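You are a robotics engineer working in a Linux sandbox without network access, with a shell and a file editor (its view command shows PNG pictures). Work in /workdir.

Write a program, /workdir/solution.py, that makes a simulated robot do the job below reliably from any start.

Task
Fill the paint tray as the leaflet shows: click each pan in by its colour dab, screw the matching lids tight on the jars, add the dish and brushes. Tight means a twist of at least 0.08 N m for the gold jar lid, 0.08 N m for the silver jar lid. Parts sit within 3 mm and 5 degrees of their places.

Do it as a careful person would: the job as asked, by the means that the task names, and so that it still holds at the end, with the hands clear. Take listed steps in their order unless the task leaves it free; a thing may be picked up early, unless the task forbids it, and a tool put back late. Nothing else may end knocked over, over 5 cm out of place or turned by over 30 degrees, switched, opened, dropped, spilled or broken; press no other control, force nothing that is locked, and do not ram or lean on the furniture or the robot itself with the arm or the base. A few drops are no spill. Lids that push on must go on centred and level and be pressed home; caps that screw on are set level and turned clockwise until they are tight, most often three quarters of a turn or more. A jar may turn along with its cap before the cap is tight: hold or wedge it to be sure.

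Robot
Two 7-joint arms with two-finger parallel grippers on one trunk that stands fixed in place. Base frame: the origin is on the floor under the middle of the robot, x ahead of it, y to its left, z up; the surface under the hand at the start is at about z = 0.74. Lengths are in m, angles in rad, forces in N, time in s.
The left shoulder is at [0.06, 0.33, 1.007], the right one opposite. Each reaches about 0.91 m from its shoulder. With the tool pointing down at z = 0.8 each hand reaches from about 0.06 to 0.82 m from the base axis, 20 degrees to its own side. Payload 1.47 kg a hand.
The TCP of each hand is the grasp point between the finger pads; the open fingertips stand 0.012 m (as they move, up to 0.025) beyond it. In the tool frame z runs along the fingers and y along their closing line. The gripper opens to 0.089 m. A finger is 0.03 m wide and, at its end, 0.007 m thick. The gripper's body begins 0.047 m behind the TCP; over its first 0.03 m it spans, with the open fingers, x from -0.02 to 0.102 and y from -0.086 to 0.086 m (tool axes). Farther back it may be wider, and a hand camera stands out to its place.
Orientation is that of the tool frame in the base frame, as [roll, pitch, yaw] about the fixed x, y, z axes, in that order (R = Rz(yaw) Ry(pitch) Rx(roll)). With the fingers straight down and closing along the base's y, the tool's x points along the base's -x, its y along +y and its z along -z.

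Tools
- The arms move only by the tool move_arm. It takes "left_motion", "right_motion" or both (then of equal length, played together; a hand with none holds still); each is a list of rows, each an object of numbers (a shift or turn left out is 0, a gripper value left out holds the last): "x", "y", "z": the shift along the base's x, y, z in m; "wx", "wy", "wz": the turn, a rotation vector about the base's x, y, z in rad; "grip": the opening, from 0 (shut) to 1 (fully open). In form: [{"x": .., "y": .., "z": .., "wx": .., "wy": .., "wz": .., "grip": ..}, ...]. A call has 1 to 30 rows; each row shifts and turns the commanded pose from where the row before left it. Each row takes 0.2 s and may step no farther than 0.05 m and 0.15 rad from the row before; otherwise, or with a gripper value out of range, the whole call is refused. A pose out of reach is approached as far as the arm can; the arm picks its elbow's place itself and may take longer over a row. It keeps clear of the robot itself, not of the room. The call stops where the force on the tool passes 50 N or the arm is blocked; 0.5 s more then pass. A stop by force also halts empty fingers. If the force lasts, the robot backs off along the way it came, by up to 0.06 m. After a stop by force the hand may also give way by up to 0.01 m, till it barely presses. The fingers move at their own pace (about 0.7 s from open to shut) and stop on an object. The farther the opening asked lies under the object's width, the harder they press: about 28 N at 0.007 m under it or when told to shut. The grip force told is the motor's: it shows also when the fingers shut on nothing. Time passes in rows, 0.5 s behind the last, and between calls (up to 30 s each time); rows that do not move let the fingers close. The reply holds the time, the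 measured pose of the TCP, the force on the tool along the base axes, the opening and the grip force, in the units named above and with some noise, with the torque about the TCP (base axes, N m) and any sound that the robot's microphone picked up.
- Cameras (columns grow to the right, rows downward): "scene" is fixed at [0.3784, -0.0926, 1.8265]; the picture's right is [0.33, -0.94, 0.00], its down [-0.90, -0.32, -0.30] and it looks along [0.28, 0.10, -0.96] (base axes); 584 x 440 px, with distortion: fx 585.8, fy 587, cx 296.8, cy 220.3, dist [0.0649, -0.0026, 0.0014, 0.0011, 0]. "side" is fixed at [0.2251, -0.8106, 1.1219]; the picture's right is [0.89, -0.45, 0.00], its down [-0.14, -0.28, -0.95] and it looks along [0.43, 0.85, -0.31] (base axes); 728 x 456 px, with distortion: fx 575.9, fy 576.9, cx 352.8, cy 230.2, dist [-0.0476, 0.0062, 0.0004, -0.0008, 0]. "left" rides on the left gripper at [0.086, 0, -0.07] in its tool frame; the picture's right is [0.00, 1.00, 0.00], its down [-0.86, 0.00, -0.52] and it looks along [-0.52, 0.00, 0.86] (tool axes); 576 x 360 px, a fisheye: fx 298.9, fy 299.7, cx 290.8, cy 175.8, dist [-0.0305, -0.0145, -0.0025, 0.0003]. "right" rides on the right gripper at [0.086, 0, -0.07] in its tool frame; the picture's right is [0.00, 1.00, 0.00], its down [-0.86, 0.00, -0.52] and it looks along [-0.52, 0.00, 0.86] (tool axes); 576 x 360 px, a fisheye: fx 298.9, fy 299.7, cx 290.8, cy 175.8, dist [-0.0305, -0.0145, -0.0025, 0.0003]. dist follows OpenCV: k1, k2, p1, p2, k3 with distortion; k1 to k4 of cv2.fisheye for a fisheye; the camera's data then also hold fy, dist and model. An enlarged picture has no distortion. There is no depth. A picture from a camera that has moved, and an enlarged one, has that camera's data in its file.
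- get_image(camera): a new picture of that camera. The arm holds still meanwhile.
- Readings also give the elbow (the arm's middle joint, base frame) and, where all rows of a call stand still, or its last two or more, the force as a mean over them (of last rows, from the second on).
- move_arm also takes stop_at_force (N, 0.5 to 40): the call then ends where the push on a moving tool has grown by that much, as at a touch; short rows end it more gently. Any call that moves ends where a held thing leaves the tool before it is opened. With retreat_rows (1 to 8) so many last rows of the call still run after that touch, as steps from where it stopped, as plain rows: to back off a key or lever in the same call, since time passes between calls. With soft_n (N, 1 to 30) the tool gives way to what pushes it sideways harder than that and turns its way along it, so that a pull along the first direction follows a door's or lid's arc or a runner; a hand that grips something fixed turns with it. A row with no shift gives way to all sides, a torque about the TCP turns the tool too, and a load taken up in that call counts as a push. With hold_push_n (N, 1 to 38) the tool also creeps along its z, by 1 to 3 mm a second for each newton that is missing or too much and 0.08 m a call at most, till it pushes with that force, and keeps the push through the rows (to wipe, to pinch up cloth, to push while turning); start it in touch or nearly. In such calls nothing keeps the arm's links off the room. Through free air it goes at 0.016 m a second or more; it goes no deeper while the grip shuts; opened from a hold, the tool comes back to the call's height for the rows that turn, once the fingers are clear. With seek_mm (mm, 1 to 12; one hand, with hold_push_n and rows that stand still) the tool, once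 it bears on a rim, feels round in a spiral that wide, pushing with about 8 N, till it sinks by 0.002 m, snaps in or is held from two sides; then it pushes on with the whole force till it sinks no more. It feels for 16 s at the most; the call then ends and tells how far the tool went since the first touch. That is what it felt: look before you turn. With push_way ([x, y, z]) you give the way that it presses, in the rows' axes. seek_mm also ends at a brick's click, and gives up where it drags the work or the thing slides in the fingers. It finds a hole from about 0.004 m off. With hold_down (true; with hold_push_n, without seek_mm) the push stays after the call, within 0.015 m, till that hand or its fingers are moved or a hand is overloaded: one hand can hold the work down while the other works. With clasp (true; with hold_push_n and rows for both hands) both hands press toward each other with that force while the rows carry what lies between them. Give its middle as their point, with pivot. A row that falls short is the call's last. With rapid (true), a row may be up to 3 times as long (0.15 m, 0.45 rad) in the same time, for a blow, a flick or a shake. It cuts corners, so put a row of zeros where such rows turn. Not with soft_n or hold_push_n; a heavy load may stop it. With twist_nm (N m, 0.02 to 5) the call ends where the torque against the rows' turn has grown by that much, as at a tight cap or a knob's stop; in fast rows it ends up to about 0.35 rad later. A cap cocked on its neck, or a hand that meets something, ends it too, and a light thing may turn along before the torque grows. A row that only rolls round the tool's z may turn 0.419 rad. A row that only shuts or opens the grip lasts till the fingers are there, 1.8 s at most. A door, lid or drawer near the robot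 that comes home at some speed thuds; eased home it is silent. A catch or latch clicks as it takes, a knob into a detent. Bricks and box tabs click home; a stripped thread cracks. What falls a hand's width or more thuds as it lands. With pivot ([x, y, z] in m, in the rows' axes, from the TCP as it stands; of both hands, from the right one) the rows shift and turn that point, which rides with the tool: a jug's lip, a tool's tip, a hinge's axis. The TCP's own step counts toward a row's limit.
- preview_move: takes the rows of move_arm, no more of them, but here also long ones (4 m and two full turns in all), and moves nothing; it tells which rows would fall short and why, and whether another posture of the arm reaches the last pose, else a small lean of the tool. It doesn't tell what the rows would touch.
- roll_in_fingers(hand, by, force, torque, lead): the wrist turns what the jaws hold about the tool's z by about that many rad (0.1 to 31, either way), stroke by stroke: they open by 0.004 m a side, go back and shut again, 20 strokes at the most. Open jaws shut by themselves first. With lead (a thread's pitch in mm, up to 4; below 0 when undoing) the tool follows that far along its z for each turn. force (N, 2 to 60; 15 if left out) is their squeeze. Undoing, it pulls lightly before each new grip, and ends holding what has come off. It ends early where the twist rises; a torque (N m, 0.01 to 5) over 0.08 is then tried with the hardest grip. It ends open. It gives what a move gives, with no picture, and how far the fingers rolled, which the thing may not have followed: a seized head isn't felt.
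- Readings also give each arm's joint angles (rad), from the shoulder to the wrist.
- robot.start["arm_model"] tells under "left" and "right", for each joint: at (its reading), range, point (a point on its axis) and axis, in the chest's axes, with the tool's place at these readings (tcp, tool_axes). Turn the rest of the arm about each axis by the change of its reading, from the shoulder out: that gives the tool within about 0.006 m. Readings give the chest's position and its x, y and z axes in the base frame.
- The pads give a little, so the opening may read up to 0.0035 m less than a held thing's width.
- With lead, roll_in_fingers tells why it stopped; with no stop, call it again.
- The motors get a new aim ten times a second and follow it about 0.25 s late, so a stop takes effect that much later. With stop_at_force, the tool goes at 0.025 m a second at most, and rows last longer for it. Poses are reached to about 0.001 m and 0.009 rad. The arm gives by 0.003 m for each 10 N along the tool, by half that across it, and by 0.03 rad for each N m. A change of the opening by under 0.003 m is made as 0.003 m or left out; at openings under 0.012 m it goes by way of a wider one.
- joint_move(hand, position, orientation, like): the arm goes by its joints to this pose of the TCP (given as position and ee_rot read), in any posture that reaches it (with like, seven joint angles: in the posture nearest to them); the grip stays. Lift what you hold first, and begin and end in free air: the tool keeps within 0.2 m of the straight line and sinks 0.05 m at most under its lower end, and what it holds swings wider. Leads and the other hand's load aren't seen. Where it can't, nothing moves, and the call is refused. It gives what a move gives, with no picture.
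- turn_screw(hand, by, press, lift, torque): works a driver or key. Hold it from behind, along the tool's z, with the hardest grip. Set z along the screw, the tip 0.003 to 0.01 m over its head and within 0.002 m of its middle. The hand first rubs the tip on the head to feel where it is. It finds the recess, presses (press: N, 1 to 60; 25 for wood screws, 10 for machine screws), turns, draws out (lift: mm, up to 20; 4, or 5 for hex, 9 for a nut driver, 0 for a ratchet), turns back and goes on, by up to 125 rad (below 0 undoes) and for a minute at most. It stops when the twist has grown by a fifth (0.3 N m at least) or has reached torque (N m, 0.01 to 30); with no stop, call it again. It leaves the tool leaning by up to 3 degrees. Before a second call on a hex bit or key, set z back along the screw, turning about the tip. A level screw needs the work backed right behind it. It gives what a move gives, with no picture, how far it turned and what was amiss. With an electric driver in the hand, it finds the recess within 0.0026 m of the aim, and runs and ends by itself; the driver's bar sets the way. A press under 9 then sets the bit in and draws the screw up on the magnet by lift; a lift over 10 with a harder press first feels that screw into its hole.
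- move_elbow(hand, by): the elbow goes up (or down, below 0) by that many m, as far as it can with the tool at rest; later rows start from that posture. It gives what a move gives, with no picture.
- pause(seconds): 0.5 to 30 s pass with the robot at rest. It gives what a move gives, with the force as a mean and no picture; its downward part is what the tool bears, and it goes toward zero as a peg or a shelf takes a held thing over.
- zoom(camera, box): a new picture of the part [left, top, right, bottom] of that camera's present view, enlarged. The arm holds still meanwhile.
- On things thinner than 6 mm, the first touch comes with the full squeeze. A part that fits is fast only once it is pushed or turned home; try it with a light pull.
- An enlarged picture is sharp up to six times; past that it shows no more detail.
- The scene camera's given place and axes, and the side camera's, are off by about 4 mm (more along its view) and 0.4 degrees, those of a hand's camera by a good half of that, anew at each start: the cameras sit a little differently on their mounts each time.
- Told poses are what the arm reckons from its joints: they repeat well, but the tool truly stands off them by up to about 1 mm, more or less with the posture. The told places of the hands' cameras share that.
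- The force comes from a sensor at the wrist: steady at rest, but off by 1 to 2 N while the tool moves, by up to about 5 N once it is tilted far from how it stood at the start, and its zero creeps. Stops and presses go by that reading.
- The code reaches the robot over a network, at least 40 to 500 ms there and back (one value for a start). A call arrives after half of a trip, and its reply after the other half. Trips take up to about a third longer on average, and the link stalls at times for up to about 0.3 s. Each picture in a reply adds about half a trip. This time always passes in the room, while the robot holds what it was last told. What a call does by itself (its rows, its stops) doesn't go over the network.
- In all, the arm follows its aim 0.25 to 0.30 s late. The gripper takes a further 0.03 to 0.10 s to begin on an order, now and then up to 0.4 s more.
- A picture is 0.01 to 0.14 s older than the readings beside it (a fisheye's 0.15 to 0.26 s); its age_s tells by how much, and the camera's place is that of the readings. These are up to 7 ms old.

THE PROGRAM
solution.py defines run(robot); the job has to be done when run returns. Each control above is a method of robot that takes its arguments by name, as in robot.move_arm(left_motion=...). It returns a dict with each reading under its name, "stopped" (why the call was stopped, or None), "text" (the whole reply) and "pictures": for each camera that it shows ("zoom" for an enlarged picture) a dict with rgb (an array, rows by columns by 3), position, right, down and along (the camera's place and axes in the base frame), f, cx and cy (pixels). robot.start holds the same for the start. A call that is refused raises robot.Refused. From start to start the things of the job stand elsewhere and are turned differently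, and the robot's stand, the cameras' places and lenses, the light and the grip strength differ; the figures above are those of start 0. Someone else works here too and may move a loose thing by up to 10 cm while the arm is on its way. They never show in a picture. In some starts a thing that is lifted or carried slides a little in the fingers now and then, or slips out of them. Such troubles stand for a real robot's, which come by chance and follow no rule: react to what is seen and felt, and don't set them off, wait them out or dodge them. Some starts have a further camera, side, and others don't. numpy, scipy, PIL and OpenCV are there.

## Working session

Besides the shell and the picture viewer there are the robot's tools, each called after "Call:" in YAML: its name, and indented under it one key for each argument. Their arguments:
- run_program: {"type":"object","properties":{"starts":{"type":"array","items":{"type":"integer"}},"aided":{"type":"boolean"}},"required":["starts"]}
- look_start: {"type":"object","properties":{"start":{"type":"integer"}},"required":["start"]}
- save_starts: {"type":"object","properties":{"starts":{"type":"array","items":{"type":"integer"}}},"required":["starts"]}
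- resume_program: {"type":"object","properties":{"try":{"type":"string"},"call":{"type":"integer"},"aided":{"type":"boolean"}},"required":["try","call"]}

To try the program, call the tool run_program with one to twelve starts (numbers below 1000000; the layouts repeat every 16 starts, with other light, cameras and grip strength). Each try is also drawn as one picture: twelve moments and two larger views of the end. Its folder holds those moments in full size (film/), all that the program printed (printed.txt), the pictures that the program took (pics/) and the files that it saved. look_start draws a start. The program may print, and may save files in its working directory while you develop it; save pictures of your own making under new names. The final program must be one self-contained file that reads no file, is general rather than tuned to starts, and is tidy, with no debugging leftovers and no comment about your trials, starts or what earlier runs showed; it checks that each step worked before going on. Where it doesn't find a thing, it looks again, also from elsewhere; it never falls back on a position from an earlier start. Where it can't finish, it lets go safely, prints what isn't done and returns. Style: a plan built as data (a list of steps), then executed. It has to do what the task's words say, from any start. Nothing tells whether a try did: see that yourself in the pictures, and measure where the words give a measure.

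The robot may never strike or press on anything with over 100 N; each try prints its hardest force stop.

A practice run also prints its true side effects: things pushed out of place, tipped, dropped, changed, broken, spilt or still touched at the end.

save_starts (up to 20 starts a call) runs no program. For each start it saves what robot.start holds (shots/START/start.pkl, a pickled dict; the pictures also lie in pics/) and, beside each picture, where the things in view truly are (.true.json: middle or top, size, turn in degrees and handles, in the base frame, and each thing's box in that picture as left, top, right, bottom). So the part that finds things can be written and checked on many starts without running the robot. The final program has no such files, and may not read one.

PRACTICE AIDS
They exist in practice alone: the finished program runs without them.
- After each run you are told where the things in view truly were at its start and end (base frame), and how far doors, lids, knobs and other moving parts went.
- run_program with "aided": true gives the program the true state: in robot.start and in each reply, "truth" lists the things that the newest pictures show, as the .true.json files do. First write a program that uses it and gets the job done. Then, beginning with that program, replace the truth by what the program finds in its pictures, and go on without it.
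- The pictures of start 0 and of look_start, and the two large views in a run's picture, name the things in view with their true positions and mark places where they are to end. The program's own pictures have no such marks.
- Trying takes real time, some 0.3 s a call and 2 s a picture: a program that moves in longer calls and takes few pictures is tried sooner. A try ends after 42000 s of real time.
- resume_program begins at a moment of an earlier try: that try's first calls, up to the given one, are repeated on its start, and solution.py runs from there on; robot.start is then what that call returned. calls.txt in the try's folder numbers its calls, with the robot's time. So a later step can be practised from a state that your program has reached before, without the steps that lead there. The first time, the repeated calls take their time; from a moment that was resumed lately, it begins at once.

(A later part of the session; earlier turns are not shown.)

```bash
cd /workdir && cat src/c_models.py src/d_arm.py
```

```text
# ---------------------------------------------------------------- the things

def rod(*stations):
    """Corners of a round body that lies along x, 5 mm up, from (x, diameter) pairs in mm."""
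    return np.array([[x, d / 2 * np.cos(a), 5 + d / 2 * np.sin(a)]
                     for x, d in stations for a in np.arange(16) * np.pi / 8]) * MM


# The tray's frame lies on its floor, in its middle, with x to the right and y up as in the leaflet.
FLOOR, WALL = 16 * MM, 6 * MM  # the height of that floor, and the thickness of the wall round it
WELLS = [(-121.9 + 26 * k, y) for y in (48.0, -5.95) for k in range(6)]
DABS = [(x, 76.8 if y > 0 else -31.5) for x, y in WELLS]
SOCKETS = {"gold": (55.05, 48.0), "silver": (118.0, 48.0)}
DISH_FRAME = (98.0, -39.95)
CRADLES = [(-49.9, -50.0), (-49.9, -79.9)]
TRAY_BODY = prism(rect(0, 0, 310, 200), -16, 8)
BRUSH_REST, PAN_RIM = 11 * MM, 10.2 * MM


def tray_parts():
    solid = frame(0, 0, 296, 186.2, 7, 0, 5.6) + frame(*DISH_FRAME, 61.55, 45.5, 2.85, 0, 3.8)
    for x, y in WELLS:
        solid += [prism(rect(x + k * 13, y, 6.05, 36.4), 0, 2.25) for k in ((-1, 1) if x == WELLS[0][0] else (1,))]
    for x, y in (np.mean(WELLS[:6], 0), np.mean(WELLS[6:], 0)):
        solid += [prism(rect(x, y + k * 16.85, 162, 2.75), 0, 2.25) for k in (-1, 1)]
    for x, y in SOCKETS.values():
        solid += frame(x, y, 39.25, 39.25, 3.85, 0, 9.8)
    solid += [prism(rect(x, -65, 4.65, 53.4), 0, 13.4) for x in (-129.4, 29.6)]
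    for x, y in [(x + k * 26, y) for x, y in CRADLES for k in (-1, 1)]:
        solid += [prism(rect(x, y, 7.8, 23.5), 0, 6.3)]
        solid += [prism(rect(x, y + k * 8.83, 7.8, 5.85), 0, 13.5) for k in (-1, 1)]
    return [Part(corners, 1, dark=True) for corners in solid] + \
           [Part(corners, 1, weight=0) for corners in frame(0, 0, 304, 194, 6, 0, 5.6)] + \
           [Part(prism(rect(x, y, 21.05, 11.7, 3.5), 0), 0, dark=True) for x, y in DABS]


TRAY = tray_parts()
TRAY_BLOCKS = Blocks([part.corners for part in TRAY if not part.flat] + [prism(rect(0, 0, 310, 200), -16, 0)])


class Kind:
    """A kind of loose part, with its origin in the middle of its underside. Sizes are in mm."""

    def __init__(self, parts, size, turns, tips, face, core):
        self.parts = parts
        self.size = np.array(size) * MM
        self.middle = self.size[2] / 2 * UP
        self.turns = turns  # how many turns about its upright axis leave it looking the same
        self.round = turns > 4
        self.free = LEVEL[:2] if self.round else LEVEL
        self.tips = tips * MM  # height of the fingertips above its underside when it is held
        self.face = prism(grid((-5, -2, 2, 5), (-8, -4, 0, 4, 8)), face)  # where its colour shows
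        self.core = grid(*(np.linspace(*ends, 9) for ends in core)) * MM  # what the fingers can pinch
        self.corners = np.vstack([part.corners for part in parts])
        self.solid = Solid(self.corners)
        cloud = grid(*(np.linspace(a, b, 15) for a, b in zip(self.corners.min(0), self.corners.max(0))))
        self.skin = np.vstack([self.corners, cloud[np.abs(self.solid.distances(cloud)) < 0.7 * MM]])

    def spun(self, twist):
        """A turn about the part's middle."""
        return Pose(self.middle) * Pose.twist(twist) * Pose(-self.middle)


PAN = Kind([Part(prism(rect(0, 0, 19, 29.8, 0.8), 0, 10.2)),
            Part(prism(rect(0, 0, 16.7, 27.6), 10.5), 1), Part(prism(rect(0, 0, 19, 29.8, 0.8), 0), -1)],
           size=(19, 30, 11), turns=2, tips=4.2, face=10.5, core=((-9, 9), (-14, 14), (0.5, 9.5)))
JAR = Kind([Part(np.vstack([prism(rect(0, 0, 37.6, 37.6, 3.2), 1.6, 23.3), prism(rect(0, 0, 34.4, 34.4, 2), 0, 24.9)])),
            Part(np.vstack([prism(circle(30.55), 32.3), prism(circle(29.6), 24.9)]), 1),
            Part(prism(circle(24.05), 34.2), 2), Part(prism(rect(0, 0, 36, 36, 2.6), 0.5), -1, weight=0.5)],
           size=(38, 38, 34), turns=4, tips=12.5, face=34.2, core=((-15, 15), (-15, 15), (2, 23)))
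LID = Kind([Part(prism(circle(35.8), 0, 12.55)), Part(prism(circle(35.7), 12.55), 1),
            Part(prism(circle(35.8), 0), -1), Part(prism(circle(31), 0), -2)],
           size=(36, 36, 12.6), turns=12, tips=3.0, face=12.55, core=((-4, 4), (-4, 4), (0.5, 12)))
DISH = Kind([Part(np.vstack([prism(rect(0, 0, 59.9, 43.8, 5.7), 2, 15), prism(rect(0, 0, 56.9, 40.8, 5.7), 0),
                             prism(rect(0, 0, 58.4, 42.3, 5.7), 16)])),
             Part(prism(rect(0, 0, 54.4, 38.3, 3.6), 15.5), 1, weight=0.5),
             Part(prism(rect(0, 0, 58.4, 42.3, 5.7), 0.6), -1, weight=0.5)],
            size=(60, 44, 16), turns=2, tips=6.5, face=3, core=((-24, 24), (-16, 16), (2, 15)))
BRUSH = Kind([Part(rod((-75, 5.8), (-72, 9.1), (30.3, 10.2))), Part(rod((30.3, 10), (54.8, 7.9))),
              Part(rod((54.8, 7.6), (59.8, 8.1), (74.8, 1.5))),
              Part(rod((30.3, 10))[3:6], 1, weight=4), Part(rod((54.8, 7.9))[3:6], 1, weight=4)],
             size=(150, 10, 10), turns=1, tips=2.5, face=10, core=((-48, 40), (-1, 1), (3.5, 5.5)))
END_FOR_END = Pose.flat(-44 * MM, 0, 0, np.pi)  # turns a brush about the middle of its handle


# ---------------------------------------------------------------- the arms

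class Trouble(Exception):
    """A step did not go as planned."""


FLIP = np.diag([1.0, -1.0, -1.0])
TIP = 24.8 * MM  # from the TCP to the fingertips, with the jaws half open or less
JAWS = 88.8 * MM
REACH = 0.638  # from shoulder to wrist, a little short of the stretched arm
UPPER_ARM, FOREARM, WRIST_BACK, WRIST_ASIDE = 0.298, 0.35, 0.247, 0.076
ROLL_LIMIT = 2.45
STILL = [{"x": 0.0}] * 3
EYE = Pose((85.7 * MM, 0, -70 * MM), Rot.from_euler("zy", [np.pi / 2, -0.5434]).as_matrix())  # camera on the tool


def tool_pose(tips, yaw, lean=(0, 0, 0)):
    """The TCP pose with the fingertips at a point, the camera toward yaw, leant by a rotation vector."""
    R = Rot.from_rotvec(lean).as_matrix() @ Pose.flat(0, 0, 0, yaw).R @ FLIP
    return Pose(np.asarray(tips) - TIP * R[:, 2], R)


def yaw_and_lean(R):
    axis = np.cross(-UP, R[:, 2])
    lean = axis / (np.linalg.norm(axis) + 1e-12) * np.arctan2(np.linalg.norm(axis), -R[2, 2])
    return Pose(R=Rot.from_rotvec(-lean).as_matrix() @ R).yaw, lean


def finger_bodies(width):
    """The two fingers in the tool's frame."""
    inner = width / MM / 2
    tip = TIP / MM - 12.5 * max(0.0, (inner - 15) / 29.4) ** 2
    return [np.vstack([prism(rect(0, k * (inner + 3.5), 30, 7), tip),
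                       prism(rect(0, k * (inner + 9), 32, 18), tip - 42)]) for k in (-1, 1)]


@lru_cache(maxsize=None)
def hand_points(width, slack):
    """Points over the gripper's body and its fingers, from a width to a slack beyond, in the tool's frame."""
    inner = width / MM / 2
    fingers = [(x, k * (inner + share * (slack / MM + 7 + back / 4)), TIP / MM - back)
               for back in (0, 4, 9, 15, 23, 33, 45) for x in range(-15, 16, 5 if back else 3)
               for k in (-1, 1) for share in np.linspace(0, 1, 3 if back else 5)]
    body = [grid((-20, 10, 40, 70, 102), np.linspace(-86, 86, 9), (-47, -77)), grid([118], (-25, 0, 25), [-65]),
            grid([-47], range(-45, 46, 18), range(-77, -180, -20))]
    return np.vstack([fingers, *body]) * MM


def on_approach(tool, level):
    """The pose at a level from which a hand comes down on a pose without sweeping its fingers sideways."""
    way = UP - tool.R[:, 1] * tool.R[2, 1]
    return tool.shifted(way * (level - tool.p[2]) / way[2])


class Arm:
    """One arm: keeps the commanded pose, moves along straight lines, and takes pictures."""

    def __init__(self, link, side):
        self.link, self.side = link, side
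        start = link.robot.start
        model = start["arm_model"][side]
        self.shoulder = np.array(start["chest position"]) + model["point"][0]
        self.base_sign, self.roll_sign = np.sign(model["axis"][0][2]), np.sign(model["axis"][6][2])
        self.lens = View(start["pictures"][side] if side in start["pictures"] else link.picture(side))
        self.offsets = []  # of the tool's readings from the places told with its pictures
        self.mount = None  # how the camera truly sits against its told place
        self.tangled = False  # whether a move has failed since the arm was last in its plain posture
        self.resume(anew=True)

    def reading(self, name):
        return self.link.reply[f"{self.side}_{name}"]

    @property
    def pose(self):
        return Pose(self.reading("position"), Rot.from_euler("xyz", self.reading("ee_rot")).as_matrix())

    @property
    def width(self):
        return self.reading("gripper_width")

    @property
    def wound(self):
        """Whether the joints have wound far away from the plain posture, in which the elbow is up."""
        joints = self.reading("joint angles")
        return max(abs(joints[0] - self.base_sign * self.bearing(self.pose.p)), abs(joints[2]), abs(joints[4])) > 1.25

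    def bearing(self, point):
        return np.arctan2(*(point - self.shoulder)[1::-1])

    def roll_at(self, pose):
        """The hand's turn from the posture in which its camera faces away from the shoulder."""
        return wrap(yaw_and_lean(pose.R)[0] - self.bearing(pose.p))

    def reaches(self, pose, spare=0.0):
        span = pose(-WRIST_BACK * UP) - self.shoulder
        along = span @ pose.R[:, 2]
        stretch = np.hypot(along, np.sqrt(span @ span - along ** 2) - WRIST_ASIDE)
        return stretch < REACH - spare and np.hypot(*span[:2]) > 0.22 and abs(self.roll_at(pose)) < ROLL_LIMIT

    def straightens(self, pose):
        """Whether a pose has the hand about in line with the forearm, or past that: there the arm swings wide."""
        span = pose(-WRIST_BACK * UP) - self.shoulder
        length = np.linalg.norm(span)
        bend = np.arccos(np.clip((length ** 2 + FOREARM ** 2 - UPPER_ARM ** 2) / (2 * length * FOREARM), -1, 1))
        out, aside, up = pose.R[:, 2] @ Pose.flat(0, 0, 0, np.arctan2(span[1], span[0])).R
        return np.arctan2(out, -up) > np.arccos(-span[2] / length) - bend - 0.25 and abs(aside) < 0.62

    def resume(self, anew=False):
        """Takes the measured pose for the commanded one; anew, also the wrist's turn."""
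        self.aim = self.pose
        near = self.roll_sign * self.reading("joint angles")[6] if anew else self.roll
        self.roll = near + wrap(self.roll_at(self.aim) - near)

    def rows_to(self, goal, speed):
        """Rows along a straight line, turning the way that keeps the wrist off its stop."""
        start, first = self.aim, self.roll
        last = self.roll_at(goal)
        if abs(wrap(last - first)) < 0.2:
            last = first + wrap(last - first)
        lean0, lean1 = yaw_and_lean(start.R)[1], yaw_and_lean(goal.R)[1]
        count = int(max(np.linalg.norm(goal.p - start.p) / (0.2 * speed), abs(last - first) / 0.14)) + 1
        while True:
            rows, before = [], start
            for t in np.arange(1, count + 1) / count:
                p = start.p + (goal.p - start.p) * t
                R = tool_pose(p, self.bearing(p) + first + (last - first) * t, lean0 + (lean1 - lean0) * t).R
                rows.append(np.r_[p - before.p, Rot.from_matrix(R @ before.R.T).as_rotvec()])
                before = Pose(p, R)
            if np.linalg.norm(np.array(rows)[:, 3:], axis=1).max() < 0.148:
                break
            count += 1
        self.aim, self.roll = goal, last
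        return [dict(zip(("x", "y", "z", "wx", "wy", "wz"), map(float, row))) for row in rows]

    def send(self, rows, **options):
        """Plays rows; returns why they were stopped, if they were."""
        for k in range(0, len(rows), 30):
            stopped = self.link.call("move_arm", **{f"{self.side}_motion": rows[k:k + 30]}, **options)["stopped"]
            if stopped and "left the tool" in stopped:
                self.resume()
                raise Trouble(f"it slipped out of the {self.side} hand")
            if stopped:
                return stopped
        return None

    def move(self, *goals, opening=None, speed=0.2):
        """Goes through poses in free air, and back again if the arm falls short of the last."""
        turning_point, first = goals[-2] if len(goals) > 1 else self.aim, self.roll
        rows = [row for goal in goals for row in self.rows_to(goal, speed)]
        if opening is not None:
            rows[0]["grip"] = min(1.0, opening / JAWS)
        stopped = self.send(rows + [{"x": 0.0}])
        miss = self.pose.p - self.aim.p
        turn = Rot.from_matrix(self.pose.R @ self.aim.R.T).as_rotvec()
        if stopped or np.linalg.norm(miss) > 6 * MM or np.linalg.norm(turn) > 0.05:
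            self.roll = (first + self.roll) / 2
            self.resume()
            if not stopped:
                self.send(self.rows_to(turning_point, speed))
                self.resume()
            self.tangled = True
            raise Trouble(f"the {self.side} hand did not arrive ({stopped or 'it fell short'})")
        self.aim = Pose(self.aim.p + 0.25 * miss, Rot.from_rotvec(0.25 * turn).as_matrix() @ self.aim.R)

    def travel(self, goal, level, **options):
        """Goes up to a level, and then over to above a pose."""
        self.move(self.aim.at_level(max(level, self.aim.p[2])), goal.at_level(max(level, goal.p[2])), **options)

    def unwind(self):
        """Brings the arm back to its plain posture, if need be."""
        if self.tangled or self.wound:
            ready = tool_pose([0.48, 0.8 * self.shoulder[1], TABLE + 0.17], 0.0)
            for goal in (self.aim.at_level(ready.p[2]), Pose(ready.p, self.aim.R)):
                self.send(self.rows_to(goal, 0.2))
                self.resume()
            self.link.call("joint_move", hand=self.side, position=ready.p.tolist(), orientation=[np.pi, 0.0, 0.0],
                           like=[0.0, 0.0, 0.0, 2.0, 0.0, 1.1, 0.0])
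            self.resume(anew=True)
            self.tangled = False

    def rise(self, height):
        """Goes straight up from where the hand is, also out of a push."""
        stopped = self.send(self.rows_to(self.aim.shifted(height * UP), 0.1) + [{"x": 0.0}])
        self.resume()
        if stopped:
            raise Trouble(f"the {self.side} hand was stopped on its way up ({stopped})")

    def feel(self, goal, force, speed=0.02):
        """Goes toward a pose until the tool pushes with a force; tells whether it did."""
        way = goal.p - self.aim.p
        stopped = self.send(self.rows_to(goal, speed), stop_at_force=force)
        if stopped:
            way /= np.linalg.norm(way)
            self.aim = self.aim.shifted(way * (way @ (self.pose.p - self.aim.p)))
        return bool(stopped)

    def descend(self, goal, play):
        """Goes down to a pose, or to just above a touch within some play of it; tells whether that worked."""
        if self.feel(goal, 4):
            if self.pose.p[2] >= goal.p[2] + play:
                return False
            self.rise(1.2 * MM)
        return True

    def press(self, forces, done):
        """From a touch, presses straight down with each of some forces in turn until done() holds.
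        The arm is springy and would also push outward, so its aim leans toward the shoulder."""
        start, depth = self.aim, 9 * MM
        outward = (start.p - self.shoulder) * [1, 1, 0]
        way, aside = -UP - 0.3 * outward / (outward @ outward), np.zeros(3)
        for force in (*forces, None):
            stopped = self.send(self.rows_to(start.shifted(depth * way + aside), 0.03) + [{"x": 0.0}] * 2)
            felt = np.array(self.reading("ft_force"))
            if stopped:
                return self.resume()
            if done() or force is None:
                break
            aside += felt * [1, 1, 0] / 4000
            depth = min(depth * force / max(felt[2], 1.0), depth + 15 * MM)
        self.send(self.rows_to(start, 0.05))

    def jaws(self, opening):
        self.send([{"grip": float(np.clip(opening / JAWS, 0, 1))}])
        return self.width

    def look(self, at, spread=0.42):
        """An enlarged picture that reaches `spread` rad to each side of a point."""
        height, width = self.lens.rgb.shape[:2]
        half = min(int(spread * self.lens.data["f"]), height // 2 - 1)
        u, v = np.clip(self.lens.project(at, self.pose * EYE), half, [width - half, height - half]).astype(int)
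        picture = self.link.picture(self.side, [int(u - half), int(v - half), int(u + half), int(v + half)])
        self.offsets.append(self.pose(EYE.p) - picture["position"])
        view = View(dict(picture, position=picture["position"] + np.mean(self.offsets, 0)), self.mount or Pose())
        view.tool = view.told * EYE.inv()
        view.blind = [view.tool(body) for body in finger_bodies(self.width)]
        return view


class Link:
    """The robot, with its latest readings."""

    def __init__(self, robot):
        self.robot, self.reply = robot, robot.start
        self.heard = ""  # the sounds picked up since this was last cleared

    def ask(self, name, **arguments):
        try:
            reply = getattr(self.robot, name)(**arguments)
        except self.robot.Refused as refusal:
            raise Trouble(f"{name} was refused: {refusal}") from None
        self.heard += " ".join(line for line in reply["text"].splitlines() if "heard" in line)
        return reply

    def call(self, name, **arguments):
        self.reply = self.ask(name, **arguments)
        return self.reply

    def picture(self, camera, box=None):
        if box is None:
            return self.ask("get_image", camera=camera)["pictures"][camera]
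        return self.ask("zoom", camera=camera, box=box)["pictures"]["zoom"]
```

Call:
run_program:
  starts: [67,68,69,70,71,72,73,74,75,76,77,78]

```text
start 67: the program ran to its end; ended at 996 s after 490 calls; force stops 0; side effects: none; picture: runs/039_start67/film.png
truly, at the start (base frame, m): paint tray middle [0.629, -0.148, 0.755], turned 12.0 degrees; gold wax jar middle [0.522, -0.418, 0.757], turned -152.0 degrees; silver wax jar middle [0.516, -0.334, 0.757], turned -105.0 degrees; mixing dish middle [0.652, -0.526, 0.748], turned 89.0 degrees; blue paintbrush middle [0.689, -0.39, 0.756], turned -90.0 degrees; blue paintbrush middle [0.731, -0.39, 0.756], turned -90.0 degrees; white paint pan middle [0.542, 0.244, 0.746], turned -152.0 degrees; yellow paint pan middle [0.42, 0.204, 0.746], turned 24.0 degrees; orange paint pan middle [0.773, 0.086, 0.746], turned 8.0 degrees; red paint pan middle [0.711, 0.064, 0.746], turned 155.0 degrees; pink paint pan middle [0.628, 0.332, 0.746], turned 130.0 degrees; purple paint pan middle [0.434, 0.056, 0.746], turned 103.0 degrees; blue paint pan middle [0.523, 0.114, 0.746], turned 134.0 degrees; teal paint pan middle [0.549, 0.038, 0.746], turned -68.0 degrees; green paint pan middle [0.684, 0.117, 0.746], turned 26.0 degrees; brown paint pan middle [0.479, 0.232, 0.746], turned 94.0 degrees
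truly, at the end (base frame, m): paint tray middle [0.611, -0.155, 0.755], turned 12.0 degrees; gold wax jar middle [0.654, -0.096, 0.773], turned -168.0 degrees; silver wax jar middle [0.715, -0.082, 0.773], turned -78.0 degrees; mixing dish middle [0.715, -0.172, 0.764], turned -168.0 degrees; blue paintbrush middle [0.574, -0.214, 0.768], turned 12.0 degrees; blue paintbrush middle [0.579, -0.243, 0.768], turned 12.0 degrees; white paint pan middle [0.481, -0.134, 0.762], turned -168.0 degrees; yellow paint pan middle [0.507, -0.128, 0.762], turned 12.0 degrees; orange paint pan middle [0.532, -0.123, 0.762], turned 12.0 degrees; red paint pan middle [0.557, -0.117, 0.762], turned 12.0 degrees; pink paint pan middle [0.583, -0.111, 0.762], turned -167.0 degrees; purple paint pan middle [0.608, -0.106, 0.762], turned 12.0 degrees; blue paint pan middle [0.493, -0.186, 0.762], turned -168.0 degrees; teal paint pan middle [0.518, -0.181, 0.762], turned 13.0 degrees; green paint pan middle [0.544, -0.175, 0.762], turned 12.0 degrees; brown paint pan middle [0.569, -0.17, 0.762], turned 12.0 degrees
orange pan: the orange pan does not lie as it seemed to
The tray is filled.

start 68: the program ran to its end; ended at 925 s after 504 calls; force stops 0; side effects: none; picture: runs/039_start68/film.png
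truly, at the start (base frame, m): paint tray middle [0.581, -0.003, 0.755], turned 1.0 degrees; gold wax jar middle [0.575, -0.319, 0.757], turned 91.0 degrees; silver wax jar middle [0.595, -0.254, 0.757], turned -70.0 degrees; mixing dish middle [0.517, -0.517, 0.748], turned 62.0 degrees; blue paintbrush middle [0.739, -0.29, 0.756], turned -90.0 degrees; blue paintbrush middle [0.781, -0.29, 0.756], turned -90.0 degrees; white paint pan middle [0.745, 0.447, 0.746], turned -93.0 degrees; yellow paint pan middle [0.521, 0.266, 0.746], turned -168.0 degrees; orange paint pan middle [0.824, 0.27, 0.746], turned -12.0 degrees; red paint pan middle [0.749, 0.238, 0.746], turned -105.0 degrees; pink paint pan middle [0.849, 0.4, 0.746], turned 62.0 degrees; purple paint pan middle [0.616, 0.221, 0.746], turned -178.0 degrees; blue paint pan middle [0.605, 0.367, 0.746], turned -32.0 degrees; teal paint pan middle [0.691, 0.168, 0.746], turned -88.0 degrees; green paint pan middle [0.793, 0.199, 0.746], turned -92.0 degrees; brown paint pan middle [0.55, 0.431, 0.746], turned 20.0 degrees
truly, at the end (base frame, m): paint tray middle [0.582, -0.004, 0.755], turned 1.0 degrees; gold wax jar middle [0.636, 0.045, 0.773], turned 90.0 degrees; silver wax jar middle [0.699, 0.047, 0.773], turned 3.0 degrees; mixing dish middle [0.681, -0.043, 0.764], turned 1.0 degrees; blue paintbrush middle [0.532, -0.056, 0.768], turned 1.0 degrees; blue paintbrush middle [0.533, -0.086, 0.768], turned 1.0 degrees; white paint pan middle [0.459, 0.041, 0.762], turned -179.0 degrees; yellow paint pan middle [0.485, 0.042, 0.762], turned -179.0 degrees; orange paint pan middle [0.511, 0.042, 0.762], turned 1.0 degrees; red paint pan middle [0.537, 0.043, 0.762], turned -179.0 degrees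; pink paint pan middle [0.563, 0.044, 0.762], turned -179.0 degrees; purple paint pan middle [0.589, 0.044, 0.762], turned -179.0 degrees; blue paint pan middle [0.46, -0.013, 0.762], turned 1.0 degrees; teal paint pan middle [0.486, -0.012, 0.762], turned 1.0 degrees; green paint pan middle [0.512, -0.011, 0.762], turned -179.0 degrees; brown paint pan middle [0.538, -0.011, 0.762], turned 1.0 degrees
The tray is filled.

start 69: the program ran to its end; ended at 815 s after 477 calls; force stops 0; side effects: none; picture: runs/039_start69/film.png
truly, at the start (base frame, m): paint tray middle [0.554, 0.049, 0.755], turned -20.0 degrees; gold wax jar middle [0.516, -0.263, 0.757], turned -162.0 degrees; silver wax jar middle [0.434, -0.175, 0.757], turned -125.0 degrees; mixing dish middle [0.503, -0.361, 0.748], turned 125.0 degrees; blue paintbrush middle [0.689, -0.24, 0.756], turned -90.0 degrees; blue paintbrush middle [0.731, -0.24, 0.756], turned -90.0 degrees; white paint pan middle [0.679, 0.49, 0.746], turned 133.0 degrees; yellow paint pan middle [0.58, 0.427, 0.746], turned -55.0 degrees; orange paint pan middle [0.748, 0.312, 0.746], turned 127.0 degrees; red paint pan middle [0.711, 0.239, 0.746], turned 73.0 degrees; pink paint pan middle [0.828, 0.379, 0.746], turned 169.0 degrees; purple paint pan middle [0.402, 0.272, 0.746], turned 169.0 degrees; blue paint pan middle [0.735, 0.397, 0.746], turned 164.0 degrees; teal paint pan middle [0.615, 0.235, 0.746], turned -87.0 degrees; green paint pan middle [0.675, 0.332, 0.746], turned -64.0 degrees; brown paint pan middle [0.434, 0.414, 0.746], turned 71.0 degrees
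truly, at the end (base frame, m): paint tray middle [0.555, 0.049, 0.755], turned -20.0 degrees; gold wax jar middle [0.623, 0.075, 0.773], turned -111.0 degrees; silver wax jar middle [0.682, 0.053, 0.773], turned 161.0 degrees; mixing dish middle [0.634, -0.022, 0.764], turned 160.0 degrees; blue paintbrush middle [0.491, 0.019, 0.768], turned -20.0 degrees; blue paintbrush middle [0.48, -0.009, 0.768], turned -20.0 degrees; white paint pan middle [0.457, 0.136, 0.762], turned 160.0 degrees; yellow paint pan middle [0.481, 0.127, 0.762], turned -20.0 degrees; orange paint pan middle [0.505, 0.118, 0.762], turned -20.0 degrees; red paint pan middle [0.53, 0.109, 0.762], turned -20.0 degrees; pink paint pan middle [0.554, 0.1, 0.762], turned 160.0 degrees; purple paint pan middle [0.579, 0.091, 0.762], turned 160.0 degrees; blue paint pan middle [0.438, 0.085, 0.762], turned 160.0 degrees; teal paint pan middle [0.462, 0.076, 0.762], turned -20.0 degrees; green paint pan middle [0.487, 0.067, 0.762], turned -20.0 degrees; brown paint pan middle [0.511, 0.058, 0.762], turned -20.0 degrees
silver jar: the silver jar has slid in the fingers
The tray is filled.

start 70: the program ran to its end; ended at 896 s after 514 calls; force stops 0; side effects: none; picture: runs/039_start70/film.png
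truly, at the start (base frame, m): paint tray middle [0.612, 0.012, 0.755], turned 1.0 degrees; gold wax jar middle [0.468, -0.241, 0.757], turned -169.0 degrees; silver wax jar middle [0.423, -0.177, 0.757], turned 125.0 degrees; mixing dish middle [0.574, -0.37, 0.748], turned -126.0 degrees; blue paintbrush middle [0.689, -0.29, 0.756], turned -90.0 degrees; blue paintbrush middle [0.731, -0.29, 0.756], turned -90.0 degrees; white paint pan middle [0.603, 0.415, 0.746], turned -95.0 degrees; yellow paint pan middle [0.52, 0.267, 0.746], turned -72.0 degrees; orange paint pan middle [0.735, 0.289, 0.746], turned -141.0 degrees; red paint pan middle [0.649, 0.209, 0.746], turned -70.0 degrees; pink paint pan middle [0.662, 0.443, 0.746], turned 1.0 degrees; purple paint pan middle [0.512, 0.212, 0.746], turned -75.0 degrees; blue paint pan middle [0.67, 0.287, 0.746], turned 31.0 degrees; teal paint pan middle [0.584, 0.324, 0.746], turned -134.0 degrees; green paint pan middle [0.669, 0.158, 0.746], turned 7.0 degrees; brown paint pan middle [0.519, 0.368, 0.746], turned -169.0 degrees
truly, at the end (base frame, m): paint tray middle [0.592, 0.01, 0.755], turned 0.0 degrees; gold wax jar middle [0.647, 0.058, 0.773], turned -89.0 degrees; silver wax jar middle [0.71, 0.058, 0.773], turned -179.0 degrees; mixing dish middle [0.689, -0.031, 0.764], turned 180.0 degrees; blue paintbrush middle [0.542, -0.07, 0.768], turned 0.0 degrees; blue paintbrush middle [0.543, -0.04, 0.768], turned 0.0 degrees; white paint pan middle [0.47, 0.058, 0.762], turned 179.0 degrees; yellow paint pan middle [0.496, 0.058, 0.762], turned 0.0 degrees; orange paint pan middle [0.522, 0.058, 0.762], turned -180.0 degrees; red paint pan middle [0.548, 0.058, 0.762], turned 0.0 degrees; pink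 paint pan middle [0.574, 0.058, 0.762], turned 0.0 degrees; purple paint pan middle [0.6, 0.058, 0.762], turned 0.0 degrees; blue paint pan middle [0.47, 0.004, 0.762], turned 0.0 degrees; teal paint pan middle [0.496, 0.004, 0.762], turned -180.0 degrees; green paint pan middle [0.522, 0.004, 0.762], turned 0.0 degrees; brown paint pan middle [0.548, 0.004, 0.762], turned 180.0 degrees
white pan: it slipped out of the right hand
grey pan: the grey pan has slid in the fingers
The tray is filled.

start 71: the program ran to its end; ended at 1085 s after 542 calls; force stops 0; side effects: none; picture: runs/039_start71/film.png
truly, at the start (base frame, m): paint tray middle [0.503, 0.047, 0.755], turned 17.0 degrees; gold wax jar middle [0.419, -0.236, 0.757], turned 29.0 degrees; silver wax jar middle [0.495, -0.204, 0.757], turned -110.0 degrees; mixing dish middle [0.635, -0.38, 0.748], turned 113.0 degrees; blue paintbrush middle [0.689, -0.24, 0.756], turned -90.0 degrees; blue paintbrush middle [0.731, -0.24, 0.756], turned -90.0 degrees; white paint pan middle [0.62, 0.539, 0.746], turned -144.0 degrees; yellow paint pan middle [0.388, 0.353, 0.746], turned -20.0 degrees; orange paint pan middle [0.695, 0.316, 0.746], turned -26.0 degrees; red paint pan middle [0.624, 0.239, 0.746], turned -90.0 degrees; pink paint pan middle [0.766, 0.473, 0.746], turned 144.0 degrees; purple paint pan middle [0.534, 0.305, 0.746], turned -5.0 degrees; blue paint pan middle [0.627, 0.353, 0.746], turned 101.0 degrees; teal paint pan middle [0.432, 0.269, 0.746], turned -161.0 degrees; green paint pan middle [0.67, 0.248, 0.746], turned -164.0 degrees; brown paint pan middle [0.517, 0.444, 0.746], turned 45.0 degrees
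truly, at the end (base frame, m): paint tray middle [0.504, 0.047, 0.755], turned 17.0 degrees; gold wax jar middle [0.542, 0.109, 0.773], turned 18.0 degrees; silver wax jar middle [0.602, 0.127, 0.773], turned -72.0 degrees; mixing dish middle [0.609, 0.038, 0.764], turned -163.0 degrees; blue paintbrush middle [0.471, -0.015, 0.768], turned 17.0 degrees; blue paintbrush middle [0.479, -0.045, 0.768], turned 17.0 degrees; white paint pan middle [0.373, 0.058, 0.762], turned 17.0 degrees; yellow paint pan middle [0.398, 0.065, 0.762], turned 17.0 degrees; orange paint pan middle [0.423, 0.073, 0.762], turned 17.0 degrees; red paint pan middle [0.447, 0.08, 0.762], turned 17.0 degrees; pink paint pan middle [0.472, 0.088, 0.762], turned 17.0 degrees; purple paint pan middle [0.497, 0.095, 0.762], turned 17.0 degrees; blue paint pan middle [0.388, 0.006, 0.762], turned 17.0 degrees; teal paint pan middle [0.413, 0.013, 0.762], turned -163.0 degrees; green paint pan middle [0.438, 0.021, 0.762], turned -163.0 degrees; brown paint pan middle [0.463, 0.028, 0.762], turned 17.0 degrees
white pan: the white pan has slid in the fingers
pink pan: the pink pan has slid in the fingers
blue pan: the blue pan has slid in the fingers
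The tray is filled.

start 72: the program ran to its end; ended at 966 s after 562 calls; force stops 0; side effects: none; picture: runs/039_start72/film.png
truly, at the start (base frame, m): paint tray middle [0.602, -0.034, 0.755], turned -85.0 degrees; gold wax jar middle [0.501, -0.381, 0.757], turned 178.0 degrees; silver wax jar middle [0.331, -0.098, 0.757], turned -56.0 degrees; mixing dish middle [0.59, -0.464, 0.748], turned -41.0 degrees; blue paintbrush middle [0.689, -0.34, 0.756], turned -90.0 degrees; blue paintbrush middle [0.731, -0.34, 0.756], turned -90.0 degrees; white paint pan middle [0.56, 0.388, 0.746], turned -97.0 degrees; yellow paint pan middle [0.652, 0.326, 0.746], turned -101.0 degrees; orange paint pan middle [0.821, 0.091, 0.746], turned -85.0 degrees; red paint pan middle [0.706, 0.201, 0.746], turned -92.0 degrees; pink paint pan middle [0.737, 0.35, 0.746], turned 65.0 degrees; purple paint pan middle [0.441, 0.04, 0.746], turned -118.0 degrees; blue paint pan middle [0.62, 0.178, 0.746], turned -68.0 degrees; teal paint pan middle [0.476, 0.19, 0.746], turned -106.0 degrees; green paint pan middle [0.762, 0.091, 0.746], turned -174.0 degrees; brown paint pan middle [0.538, 0.232, 0.746], turned -16.0 degrees
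truly, at the end (base frame, m): paint tray middle [0.6, -0.033, 0.755], turned -85.0 degrees; gold wax jar middle [0.653, -0.083, 0.773], turned -175.0 degrees; silver wax jar middle [0.658, -0.147, 0.773], turned -84.0 degrees; mixing dish middle [0.567, -0.133, 0.764], turned 95.0 degrees; blue paintbrush middle [0.547, 0.013, 0.768], turned -85.0 degrees; blue paintbrush middle [0.516, 0.01, 0.768], turned -85.0 degrees; white paint pan middle [0.639, 0.092, 0.762], turned 95.0 degrees; yellow paint pan middle [0.641, 0.066, 0.762], turned 95.0 degrees; orange paint pan middle [0.643, 0.041, 0.762], turned -86.0 degrees; red paint pan middle [0.645, 0.015, 0.762], turned -86.0 degrees; pink paint pan middle [0.647, -0.011, 0.762], turned 94.0 degrees; purple paint pan middle [0.649, -0.037, 0.762], turned 94.0 degrees; blue paint pan middle [0.585, 0.088, 0.762], turned -85.0 degrees; teal paint pan middle [0.587, 0.062, 0.762], turned -85.0 degrees; green paint pan middle [0.589, 0.036, 0.762], turned 95.0 degrees; brown paint pan middle [0.591, 0.01, 0.762], turned -85.0 degrees
yellow pan: the yellow pan does not lie as it seemed to
pink pan: the pink pan has slid in the fingers
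purple pan: the purple pan has slid in the fingers
second brush: the second brush has slid in the fingers
The tray is filled.

start 73: the program ran to its end; ended at 992 s after 482 calls; force stops 0; side effects: none; picture: runs/039_start73/film.png
truly, at the start (base frame, m): paint tray middle [0.587, -0.148, 0.755], turned -90.0 degrees; gold wax jar middle [0.407, -0.404, 0.757], turned -120.0 degrees; silver wax jar middle [0.499, -0.377, 0.757], turned 144.0 degrees; mixing dish middle [0.592, -0.608, 0.748], turned -87.0 degrees; blue paintbrush middle [0.689, -0.44, 0.756], turned -90.0 degrees; blue paintbrush middle [0.731, -0.44, 0.756], turned -90.0 degrees; white paint pan middle [0.507, 0.293, 0.746], turned -13.0 degrees; yellow paint pan middle [0.647, 0.237, 0.746], turned -56.0 degrees; orange paint pan middle [0.695, 0.132, 0.746], turned -62.0 degrees; red paint pan middle [0.739, -0.003, 0.746], turned 124.0 degrees; pink paint pan middle [0.605, 0.348, 0.746], turned 102.0 degrees; purple paint pan middle [0.438, 0.096, 0.746], turned 126.0 degrees; blue paint pan middle [0.594, 0.234, 0.746], turned -91.0 degrees; teal paint pan middle [0.519, 0.1, 0.746], turned 132.0 degrees; green paint pan middle [0.614, 0.072, 0.746], turned 112.0 degrees; brown paint pan middle [0.498, 0.186, 0.746], turned 161.0 degrees
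truly, at the end (base frame, m): paint tray middle [0.587, -0.146, 0.755], turned -91.0 degrees; gold wax jar middle [0.634, -0.202, 0.773], turned -91.0 degrees; silver wax jar middle [0.634, -0.264, 0.773], turned 179.0 degrees; mixing dish middle [0.545, -0.243, 0.764], turned 89.0 degrees; blue paintbrush middle [0.507, -0.096, 0.768], turned -90.0 degrees; blue paintbrush middle [0.538, -0.097, 0.768], turned -91.0 degrees; white paint pan middle [0.636, -0.025, 0.762], turned -90.0 degrees; yellow paint pan middle [0.636, -0.051, 0.762], turned -90.0 degrees; orange paint pan middle [0.635, -0.077, 0.762], turned -90.0 degrees; red paint pan middle [0.635, -0.103, 0.762], turned -91.0 degrees; pink paint pan middle [0.635, -0.129, 0.762], turned -90.0 degrees; purple paint pan middle [0.635, -0.155, 0.762], turned 89.0 degrees; blue paint pan middle [0.582, -0.024, 0.762], turned -91.0 degrees; teal paint pan middle [0.582, -0.05, 0.762], turned 89.0 degrees; green paint pan middle [0.581, -0.076, 0.762], turned 89.0 degrees; brown paint pan middle [0.581, -0.102, 0.762], turned 89.0 degrees
The tray is filled.

start 74: the program ran to its end; ended at 880 s after 489 calls; force stops 0; side effects: none; picture: runs/039_start74/film.png
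truly, at the start (base frame, m): paint tray middle [0.627, -0.008, 0.755], turned 8.0 degrees; gold wax jar middle [0.458, -0.331, 0.757], turned -170.0 degrees; silver wax jar middle [0.5, -0.175, 0.757], turned -57.0 degrees; mixing dish middle [0.589, -0.46, 0.748], turned -1.0 degrees; blue paintbrush middle [0.739, -0.29, 0.756], turned -90.0 degrees; blue paintbrush middle [0.781, -0.29, 0.756], turned -90.0 degrees; white paint pan middle [0.61, 0.406, 0.746], turned 50.0 degrees; yellow paint pan middle [0.435, 0.278, 0.746], turned 6.0 degrees; orange paint pan middle [0.734, 0.289, 0.746], turned -14.0 degrees; red paint pan middle [0.714, 0.158, 0.746], turned -148.0 degrees; pink paint pan middle [0.819, 0.378, 0.746], turned 118.0 degrees; purple paint pan middle [0.479, 0.15, 0.746], turned -42.0 degrees; blue paint pan middle [0.696, 0.4, 0.746], turned 143.0 degrees; teal paint pan middle [0.547, 0.252, 0.746], turned 10.0 degrees; green paint pan middle [0.603, 0.16, 0.746], turned 129.0 degrees; brown paint pan middle [0.523, 0.397, 0.746], turned -140.0 degrees
truly, at the end (base frame, m): paint tray middle [0.588, -0.006, 0.755], turned 8.0 degrees; gold wax jar middle [0.635, 0.05, 0.773], turned -171.0 degrees; silver wax jar middle [0.697, 0.059, 0.773], turned 9.0 degrees; mixing dish middle [0.691, -0.032, 0.764], turned 8.0 degrees; blue paintbrush middle [0.546, -0.062, 0.768], turned 8.0 degrees; blue paintbrush middle [0.552, -0.092, 0.768], turned 8.0 degrees; white paint pan middle [0.461, 0.023, 0.762], turned 9.0 degrees; yellow paint pan middle [0.486, 0.027, 0.762], turned 9.0 degrees; orange paint pan middle [0.512, 0.031, 0.762], turned 8.0 degrees; red paint pan middle [0.538, 0.035, 0.762], turned -171.0 degrees; pink paint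 pan middle [0.563, 0.039, 0.762], turned 9.0 degrees; purple paint pan middle [0.589, 0.042, 0.762], turned 8.0 degrees; blue paint pan middle [0.468, -0.03, 0.762], turned -172.0 degrees; teal paint pan middle [0.494, -0.026, 0.762], turned 9.0 degrees; green paint pan middle [0.52, -0.022, 0.762], turned -171.0 degrees; brown paint pan middle [0.546, -0.019, 0.762], turned -171.0 degrees
The tray is filled.

start 75: the program ran to its end; ended at 998 s after 549 calls; force stops 0; side effects: none; picture: runs/039_start75/film.png
truly, at the start (base frame, m): paint tray middle [0.558, -0.192, 0.755], turned -14.0 degrees; gold wax jar middle [0.552, -0.43, 0.757], turned -98.0 degrees; silver wax jar middle [0.471, -0.405, 0.757], turned -106.0 degrees; mixing dish middle [0.438, -0.501, 0.748], turned 21.0 degrees; blue paintbrush middle [0.689, -0.44, 0.756], turned -90.0 degrees; blue paintbrush middle [0.731, -0.44, 0.756], turned -90.0 degrees; white paint pan middle [0.725, 0.167, 0.746], turned -127.0 degrees; yellow paint pan middle [0.47, 0.144, 0.746], turned 161.0 degrees; orange paint pan middle [0.841, 0.079, 0.746], turned 37.0 degrees; red paint pan middle [0.661, 0.09, 0.746], turned 169.0 degrees; pink paint pan middle [0.748, 0.286, 0.746], turned -90.0 degrees; purple paint pan middle [0.525, 0.024, 0.746], turned -2.0 degrees; blue paint pan middle [0.499, 0.201, 0.746], turned -57.0 degrees; teal paint pan middle [0.427, 0.066, 0.746], turned -110.0 degrees; green paint pan middle [0.705, 0.044, 0.746], turned -95.0 degrees; brown paint pan middle [0.566, 0.187, 0.746], turned -101.0 degrees
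truly, at the end (base frame, m): paint tray middle [0.558, -0.192, 0.755], turned -14.0 degrees; gold wax jar middle [0.622, -0.158, 0.773], turned -104.0 degrees; silver wax jar middle [0.684, -0.173, 0.773], turned -15.0 degrees; mixing dish middle [0.643, -0.254, 0.764], turned -14.0 degrees; blue paintbrush middle [0.497, -0.228, 0.768], turned -14.0 degrees; blue paintbrush middle [0.49, -0.257, 0.768], turned -14.0 degrees; white paint pan middle [0.451, -0.116, 0.762], turned 166.0 degrees; yellow paint pan middle [0.476, -0.122, 0.762], turned 167.0 degrees; orange paint pan middle [0.501, -0.128, 0.762], turned 167.0 degrees; red paint pan middle [0.526, -0.135, 0.762], turned 166.0 degrees; pink paint pan middle [0.552, -0.141, 0.762], turned -14.0 degrees; purple paint pan middle [0.577, -0.147, 0.762], turned -13.0 degrees; blue paint pan middle [0.438, -0.168, 0.762], turned -14.0 degrees; teal paint pan middle [0.463, -0.175, 0.762], turned 166.0 degrees; green paint pan middle [0.488, -0.181, 0.762], turned 166.0 degrees; brown paint pan middle [0.514, -0.187, 0.762], turned -14.0 degrees
purple pan: the purple pan has slid in the fingers
green pan: the green pan has slid in the fingers
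silver jar: the silver jar has slid in the fingers
The tray is filled.

start 76: the program ran to its end; ended at 894 s after 484 calls; force stops 0; side effects: none; picture: runs/039_start76/film.png
truly, at the start (base frame, m): paint tray middle [0.579, 0.02, 0.755], turned -164.0 degrees; gold wax jar middle [0.57, -0.192, 0.757], turned 5.0 degrees; silver wax jar middle [0.422, -0.199, 0.757], turned 115.0 degrees; mixing dish middle [0.364, -0.388, 0.748], turned -55.0 degrees; blue paintbrush middle [0.689, -0.29, 0.756], turned -90.0 degrees; blue paintbrush middle [0.731, -0.29, 0.756], turned -90.0 degrees; white paint pan middle [0.686, 0.492, 0.746], turned -96.0 degrees; yellow paint pan middle [0.466, 0.251, 0.746], turned -101.0 degrees; orange paint pan middle [0.877, 0.253, 0.746], turned 96.0 degrees; red paint pan middle [0.657, 0.208, 0.746], turned 109.0 degrees; pink paint pan middle [0.789, 0.389, 0.746], turned -173.0 degrees; purple paint pan middle [0.604, 0.219, 0.746], turned 91.0 degrees; blue paint pan middle [0.574, 0.337, 0.746], turned -73.0 degrees; teal paint pan middle [0.552, 0.193, 0.746], turned 101.0 degrees; green paint pan middle [0.763, 0.282, 0.746], turned -67.0 degrees; brown paint pan middle [0.488, 0.42, 0.746], turned 125.0 degrees
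truly, at the end (base frame, m): paint tray middle [0.558, 0.038, 0.755], turned -164.0 degrees; gold wax jar middle [0.518, -0.024, 0.773], turned 17.0 degrees; silver wax jar middle [0.458, -0.041, 0.773], turned 105.0 degrees; mixing dish middle [0.454, 0.05, 0.764], turned 16.0 degrees; blue paintbrush middle [0.593, 0.099, 0.768], turned -164.0 degrees; blue paintbrush middle [0.585, 0.127, 0.768], turned -164.0 degrees; white paint pan middle [0.689, 0.024, 0.762], turned -164.0 degrees; yellow paint pan middle [0.664, 0.017, 0.762], turned -165.0 degrees; orange paint pan middle [0.639, 0.01, 0.762], turned 16.0 degrees; red paint pan middle [0.614, 0.003, 0.762], turned -165.0 degrees; pink paint pan middle [0.589, -0.004, 0.762], turned -164.0 degrees; purple paint pan middle [0.564, -0.011, 0.762], turned -165.0 degrees; blue paint pan middle [0.674, 0.076, 0.762], turned 16.0 degrees; teal paint pan middle [0.649, 0.069, 0.762], turned -164.0 degrees; green paint pan middle [0.624, 0.062, 0.762], turned 16.0 degrees; brown paint pan middle [0.599, 0.055, 0.762], turned -165.0 degrees
The tray is filled.

start 77: the program ran to its end; ended at 1081 s after 549 calls; force stops 0; side effects: none; picture: runs/039_start77/film.png
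truly, at the start (base frame, m): paint tray middle [0.584, -0.197, 0.755], turned -177.0 degrees; gold wax jar middle [0.394, -0.483, 0.757], turned 123.0 degrees; silver wax jar middle [0.516, -0.377, 0.757], turned 136.0 degrees; mixing dish middle [0.561, -0.567, 0.748], turned 19.0 degrees; blue paintbrush middle [0.689, -0.44, 0.756], turned -90.0 degrees; blue paintbrush middle [0.731, -0.44, 0.756], turned -90.0 degrees; white paint pan middle [0.453, 0.26, 0.746], turned 108.0 degrees; yellow paint pan middle [0.635, 0.093, 0.746], turned -65.0 degrees; orange paint pan middle [0.778, 0.062, 0.746], turned -64.0 degrees; red paint pan middle [0.666, 0.018, 0.746], turned -153.0 degrees; pink paint pan middle [0.533, 0.208, 0.746], turned -142.0 degrees; purple paint pan middle [0.467, -0.04, 0.746], turned -67.0 degrees; blue paint pan middle [0.659, 0.143, 0.746], turned -116.0 degrees; teal paint pan middle [0.462, 0.046, 0.746], turned 138.0 degrees; green paint pan middle [0.717, 0.046, 0.746], turned 96.0 degrees; brown paint pan middle [0.527, 0.308, 0.746], turned -144.0 degrees
truly, at the end (base frame, m): paint tray middle [0.584, -0.198, 0.755], turned -177.0 degrees; gold wax jar middle [0.531, -0.249, 0.773], turned -176.0 degrees; silver wax jar middle [0.468, -0.252, 0.773], turned -177.0 degrees; mixing dish middle [0.483, -0.164, 0.764], turned 3.0 degrees; blue paintbrush middle [0.63, -0.146, 0.768], turned -177.0 degrees; blue paintbrush middle [0.628, -0.116, 0.768], turned -177.0 degrees; white paint pan middle [0.708, -0.239, 0.762], turned 3.0 degrees; yellow paint pan middle [0.682, -0.241, 0.762], turned 3.0 degrees; orange paint pan middle [0.656, -0.242, 0.762], turned 3.0 degrees; red paint pan middle [0.63, -0.244, 0.762], turned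 -177.0 degrees; pink paint pan middle [0.604, -0.245, 0.762], turned -177.0 degrees; purple paint pan middle [0.578, -0.246, 0.762], turned -177.0 degrees; blue paint pan middle [0.705, -0.186, 0.762], turned -177.0 degrees; teal paint pan middle [0.679, -0.187, 0.762], turned -177.0 degrees; green paint pan middle [0.653, -0.188, 0.762], turned -177.0 degrees; brown paint pan middle [0.627, -0.19, 0.762], turned -177.0 degrees
orange pan: the orange pan does not lie as it seemed to
The tray is filled.

start 78: the program ran to its end; ended at 940 s after 469 calls; force stops 0; side effects: none; picture: runs/039_start78/film.png
truly, at the start (base frame, m): paint tray middle [0.599, -0.148, 0.755], turned 3.0 degrees; gold wax jar middle [0.414, -0.413, 0.757], turned -162.0 degrees; silver wax jar middle [0.561, -0.308, 0.757], turned 134.0 degrees; mixing dish middle [0.601, -0.639, 0.748], turned 162.0 degrees; blue paintbrush middle [0.689, -0.44, 0.756], turned -90.0 degrees; blue paintbrush middle [0.731, -0.44, 0.756], turned -90.0 degrees; white paint pan middle [0.632, 0.357, 0.746], turned 135.0 degrees; yellow paint pan middle [0.66, 0.139, 0.746], turned -102.0 degrees; orange paint pan middle [0.722, 0.146, 0.746], turned -35.0 degrees; red paint pan middle [0.652, -0.001, 0.746], turned 0.0 degrees; pink paint pan middle [0.864, 0.159, 0.746], turned -113.0 degrees; purple paint pan middle [0.474, 0.057, 0.746], turned -87.0 degrees; blue paint pan middle [0.517, 0.18, 0.746], turned -166.0 degrees; teal paint pan middle [0.413, 0.086, 0.746], turned -91.0 degrees; green paint pan middle [0.711, 0.073, 0.746], turned 179.0 degrees; brown paint pan middle [0.418, 0.231, 0.746], turned -75.0 degrees
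truly, at the end (base frame, m): paint tray middle [0.599, -0.148, 0.755], turned 3.0 degrees; gold wax jar middle [0.651, -0.097, 0.773], turned -175.0 degrees; silver wax jar middle [0.714, -0.094, 0.773], turned 92.0 degrees; mixing dish middle [0.699, -0.182, 0.764], turned -177.0 degrees; blue paintbrush middle [0.554, -0.23, 0.768], turned 3.0 degrees; blue paintbrush middle [0.551, -0.2, 0.768], turned 3.0 degrees; white paint pan middle [0.475, -0.106, 0.762], turned -177.0 degrees; yellow paint pan middle [0.501, -0.105, 0.762], turned 3.0 degrees; orange paint pan middle [0.527, -0.104, 0.762], turned 3.0 degrees; red paint pan middle [0.552, -0.102, 0.762], turned 3.0 degrees; pink paint pan middle [0.578, -0.101, 0.762], turned 3.0 degrees; purple paint pan middle [0.604, -0.1, 0.762], turned -177.0 degrees; blue paint pan middle [0.477, -0.16, 0.762], turned -177.0 degrees; teal paint pan middle [0.503, -0.159, 0.762], turned -177.0 degrees; green paint pan middle [0.529, -0.158, 0.762], turned -177.0 degrees; brown paint pan middle [0.555, -0.156, 0.762], turned -177.0 degrees
The tray is filled.
```

```bash
cd /workdir && mkdir -p old/src_v4 && cp src/*.py old/src_v4/ && cp solution.py old/solution_v4_validated039.py && ls runs/039_start67 runs/039_start67/film && ls runs/039_start67/pics | tail -8 && tail -5 runs/039_start67/calls.txt && cat ends.py | head -50
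```

```text
runs/039_start67:
calls.txt
film
film.png
pics
printed.txt
solution.py

runs/039_start67/film:
00_0s.png
01_39s.png
02_83s.png
03_115s.png
04_174s.png
05_233s.png
06_295s.png
07_406s.png
08_561s.png
09_735s.png
10_894s.png
11_996s.png
532_zoom.json
532_zoom.png
534_zoom.json
534_zoom.png
536_zoom.json
536_zoom.png
538_zoom.json
538_zoom.png
486 987.8 s move_arm
487 988.1 s zoom
488 990.5 s move_arm
489 990.8 s zoom
490 995.8 s move_arm
# the last hand-camera view of the tray in each try
from off import *
import glob
ims=[]
for d in sorted(glob.glob('runs/%s_*'%sys.argv[1]),key=lambda d:int(d.split('start')[1])):
    p=pics(d[5:]+'/'+'.') if 0 else None
    f=open(d+'/pics.pkl','rb'); last=None
    while True:
        try: q=pickle.load(f)
        except EOFError: break
        if q['cam'] in('left','right'): last=q
    last['rgb']=cv2.imdecode(last['rgb'],1); v=FakeArm(last).view
    st=pickle.load(open(sorted(glob.glob(d+'/state_*.pkl'),key=lambda s:int(s.split('_')[-1][:-4]))[-1],'rb')); T=Pose(*st['tray'])
    y,x=np.meshgrid(np.arange(105,-105,-0.75),np.arange(-160,160,0.75),indexing='ij')
    im=v.read(v.project(T(np.dstack([x,y,0*x+12])*MM)),True); im=(np.clip(im/255,0,1)**0.75*255).astype(np.uint8)[:,:,::-1].copy()
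    cv2.putText(im,d.split('_')[1],(4,16),0,0.6,(0,255,255),2); ims.append(im)
mont(ims,'v/a.png',3,1)
```

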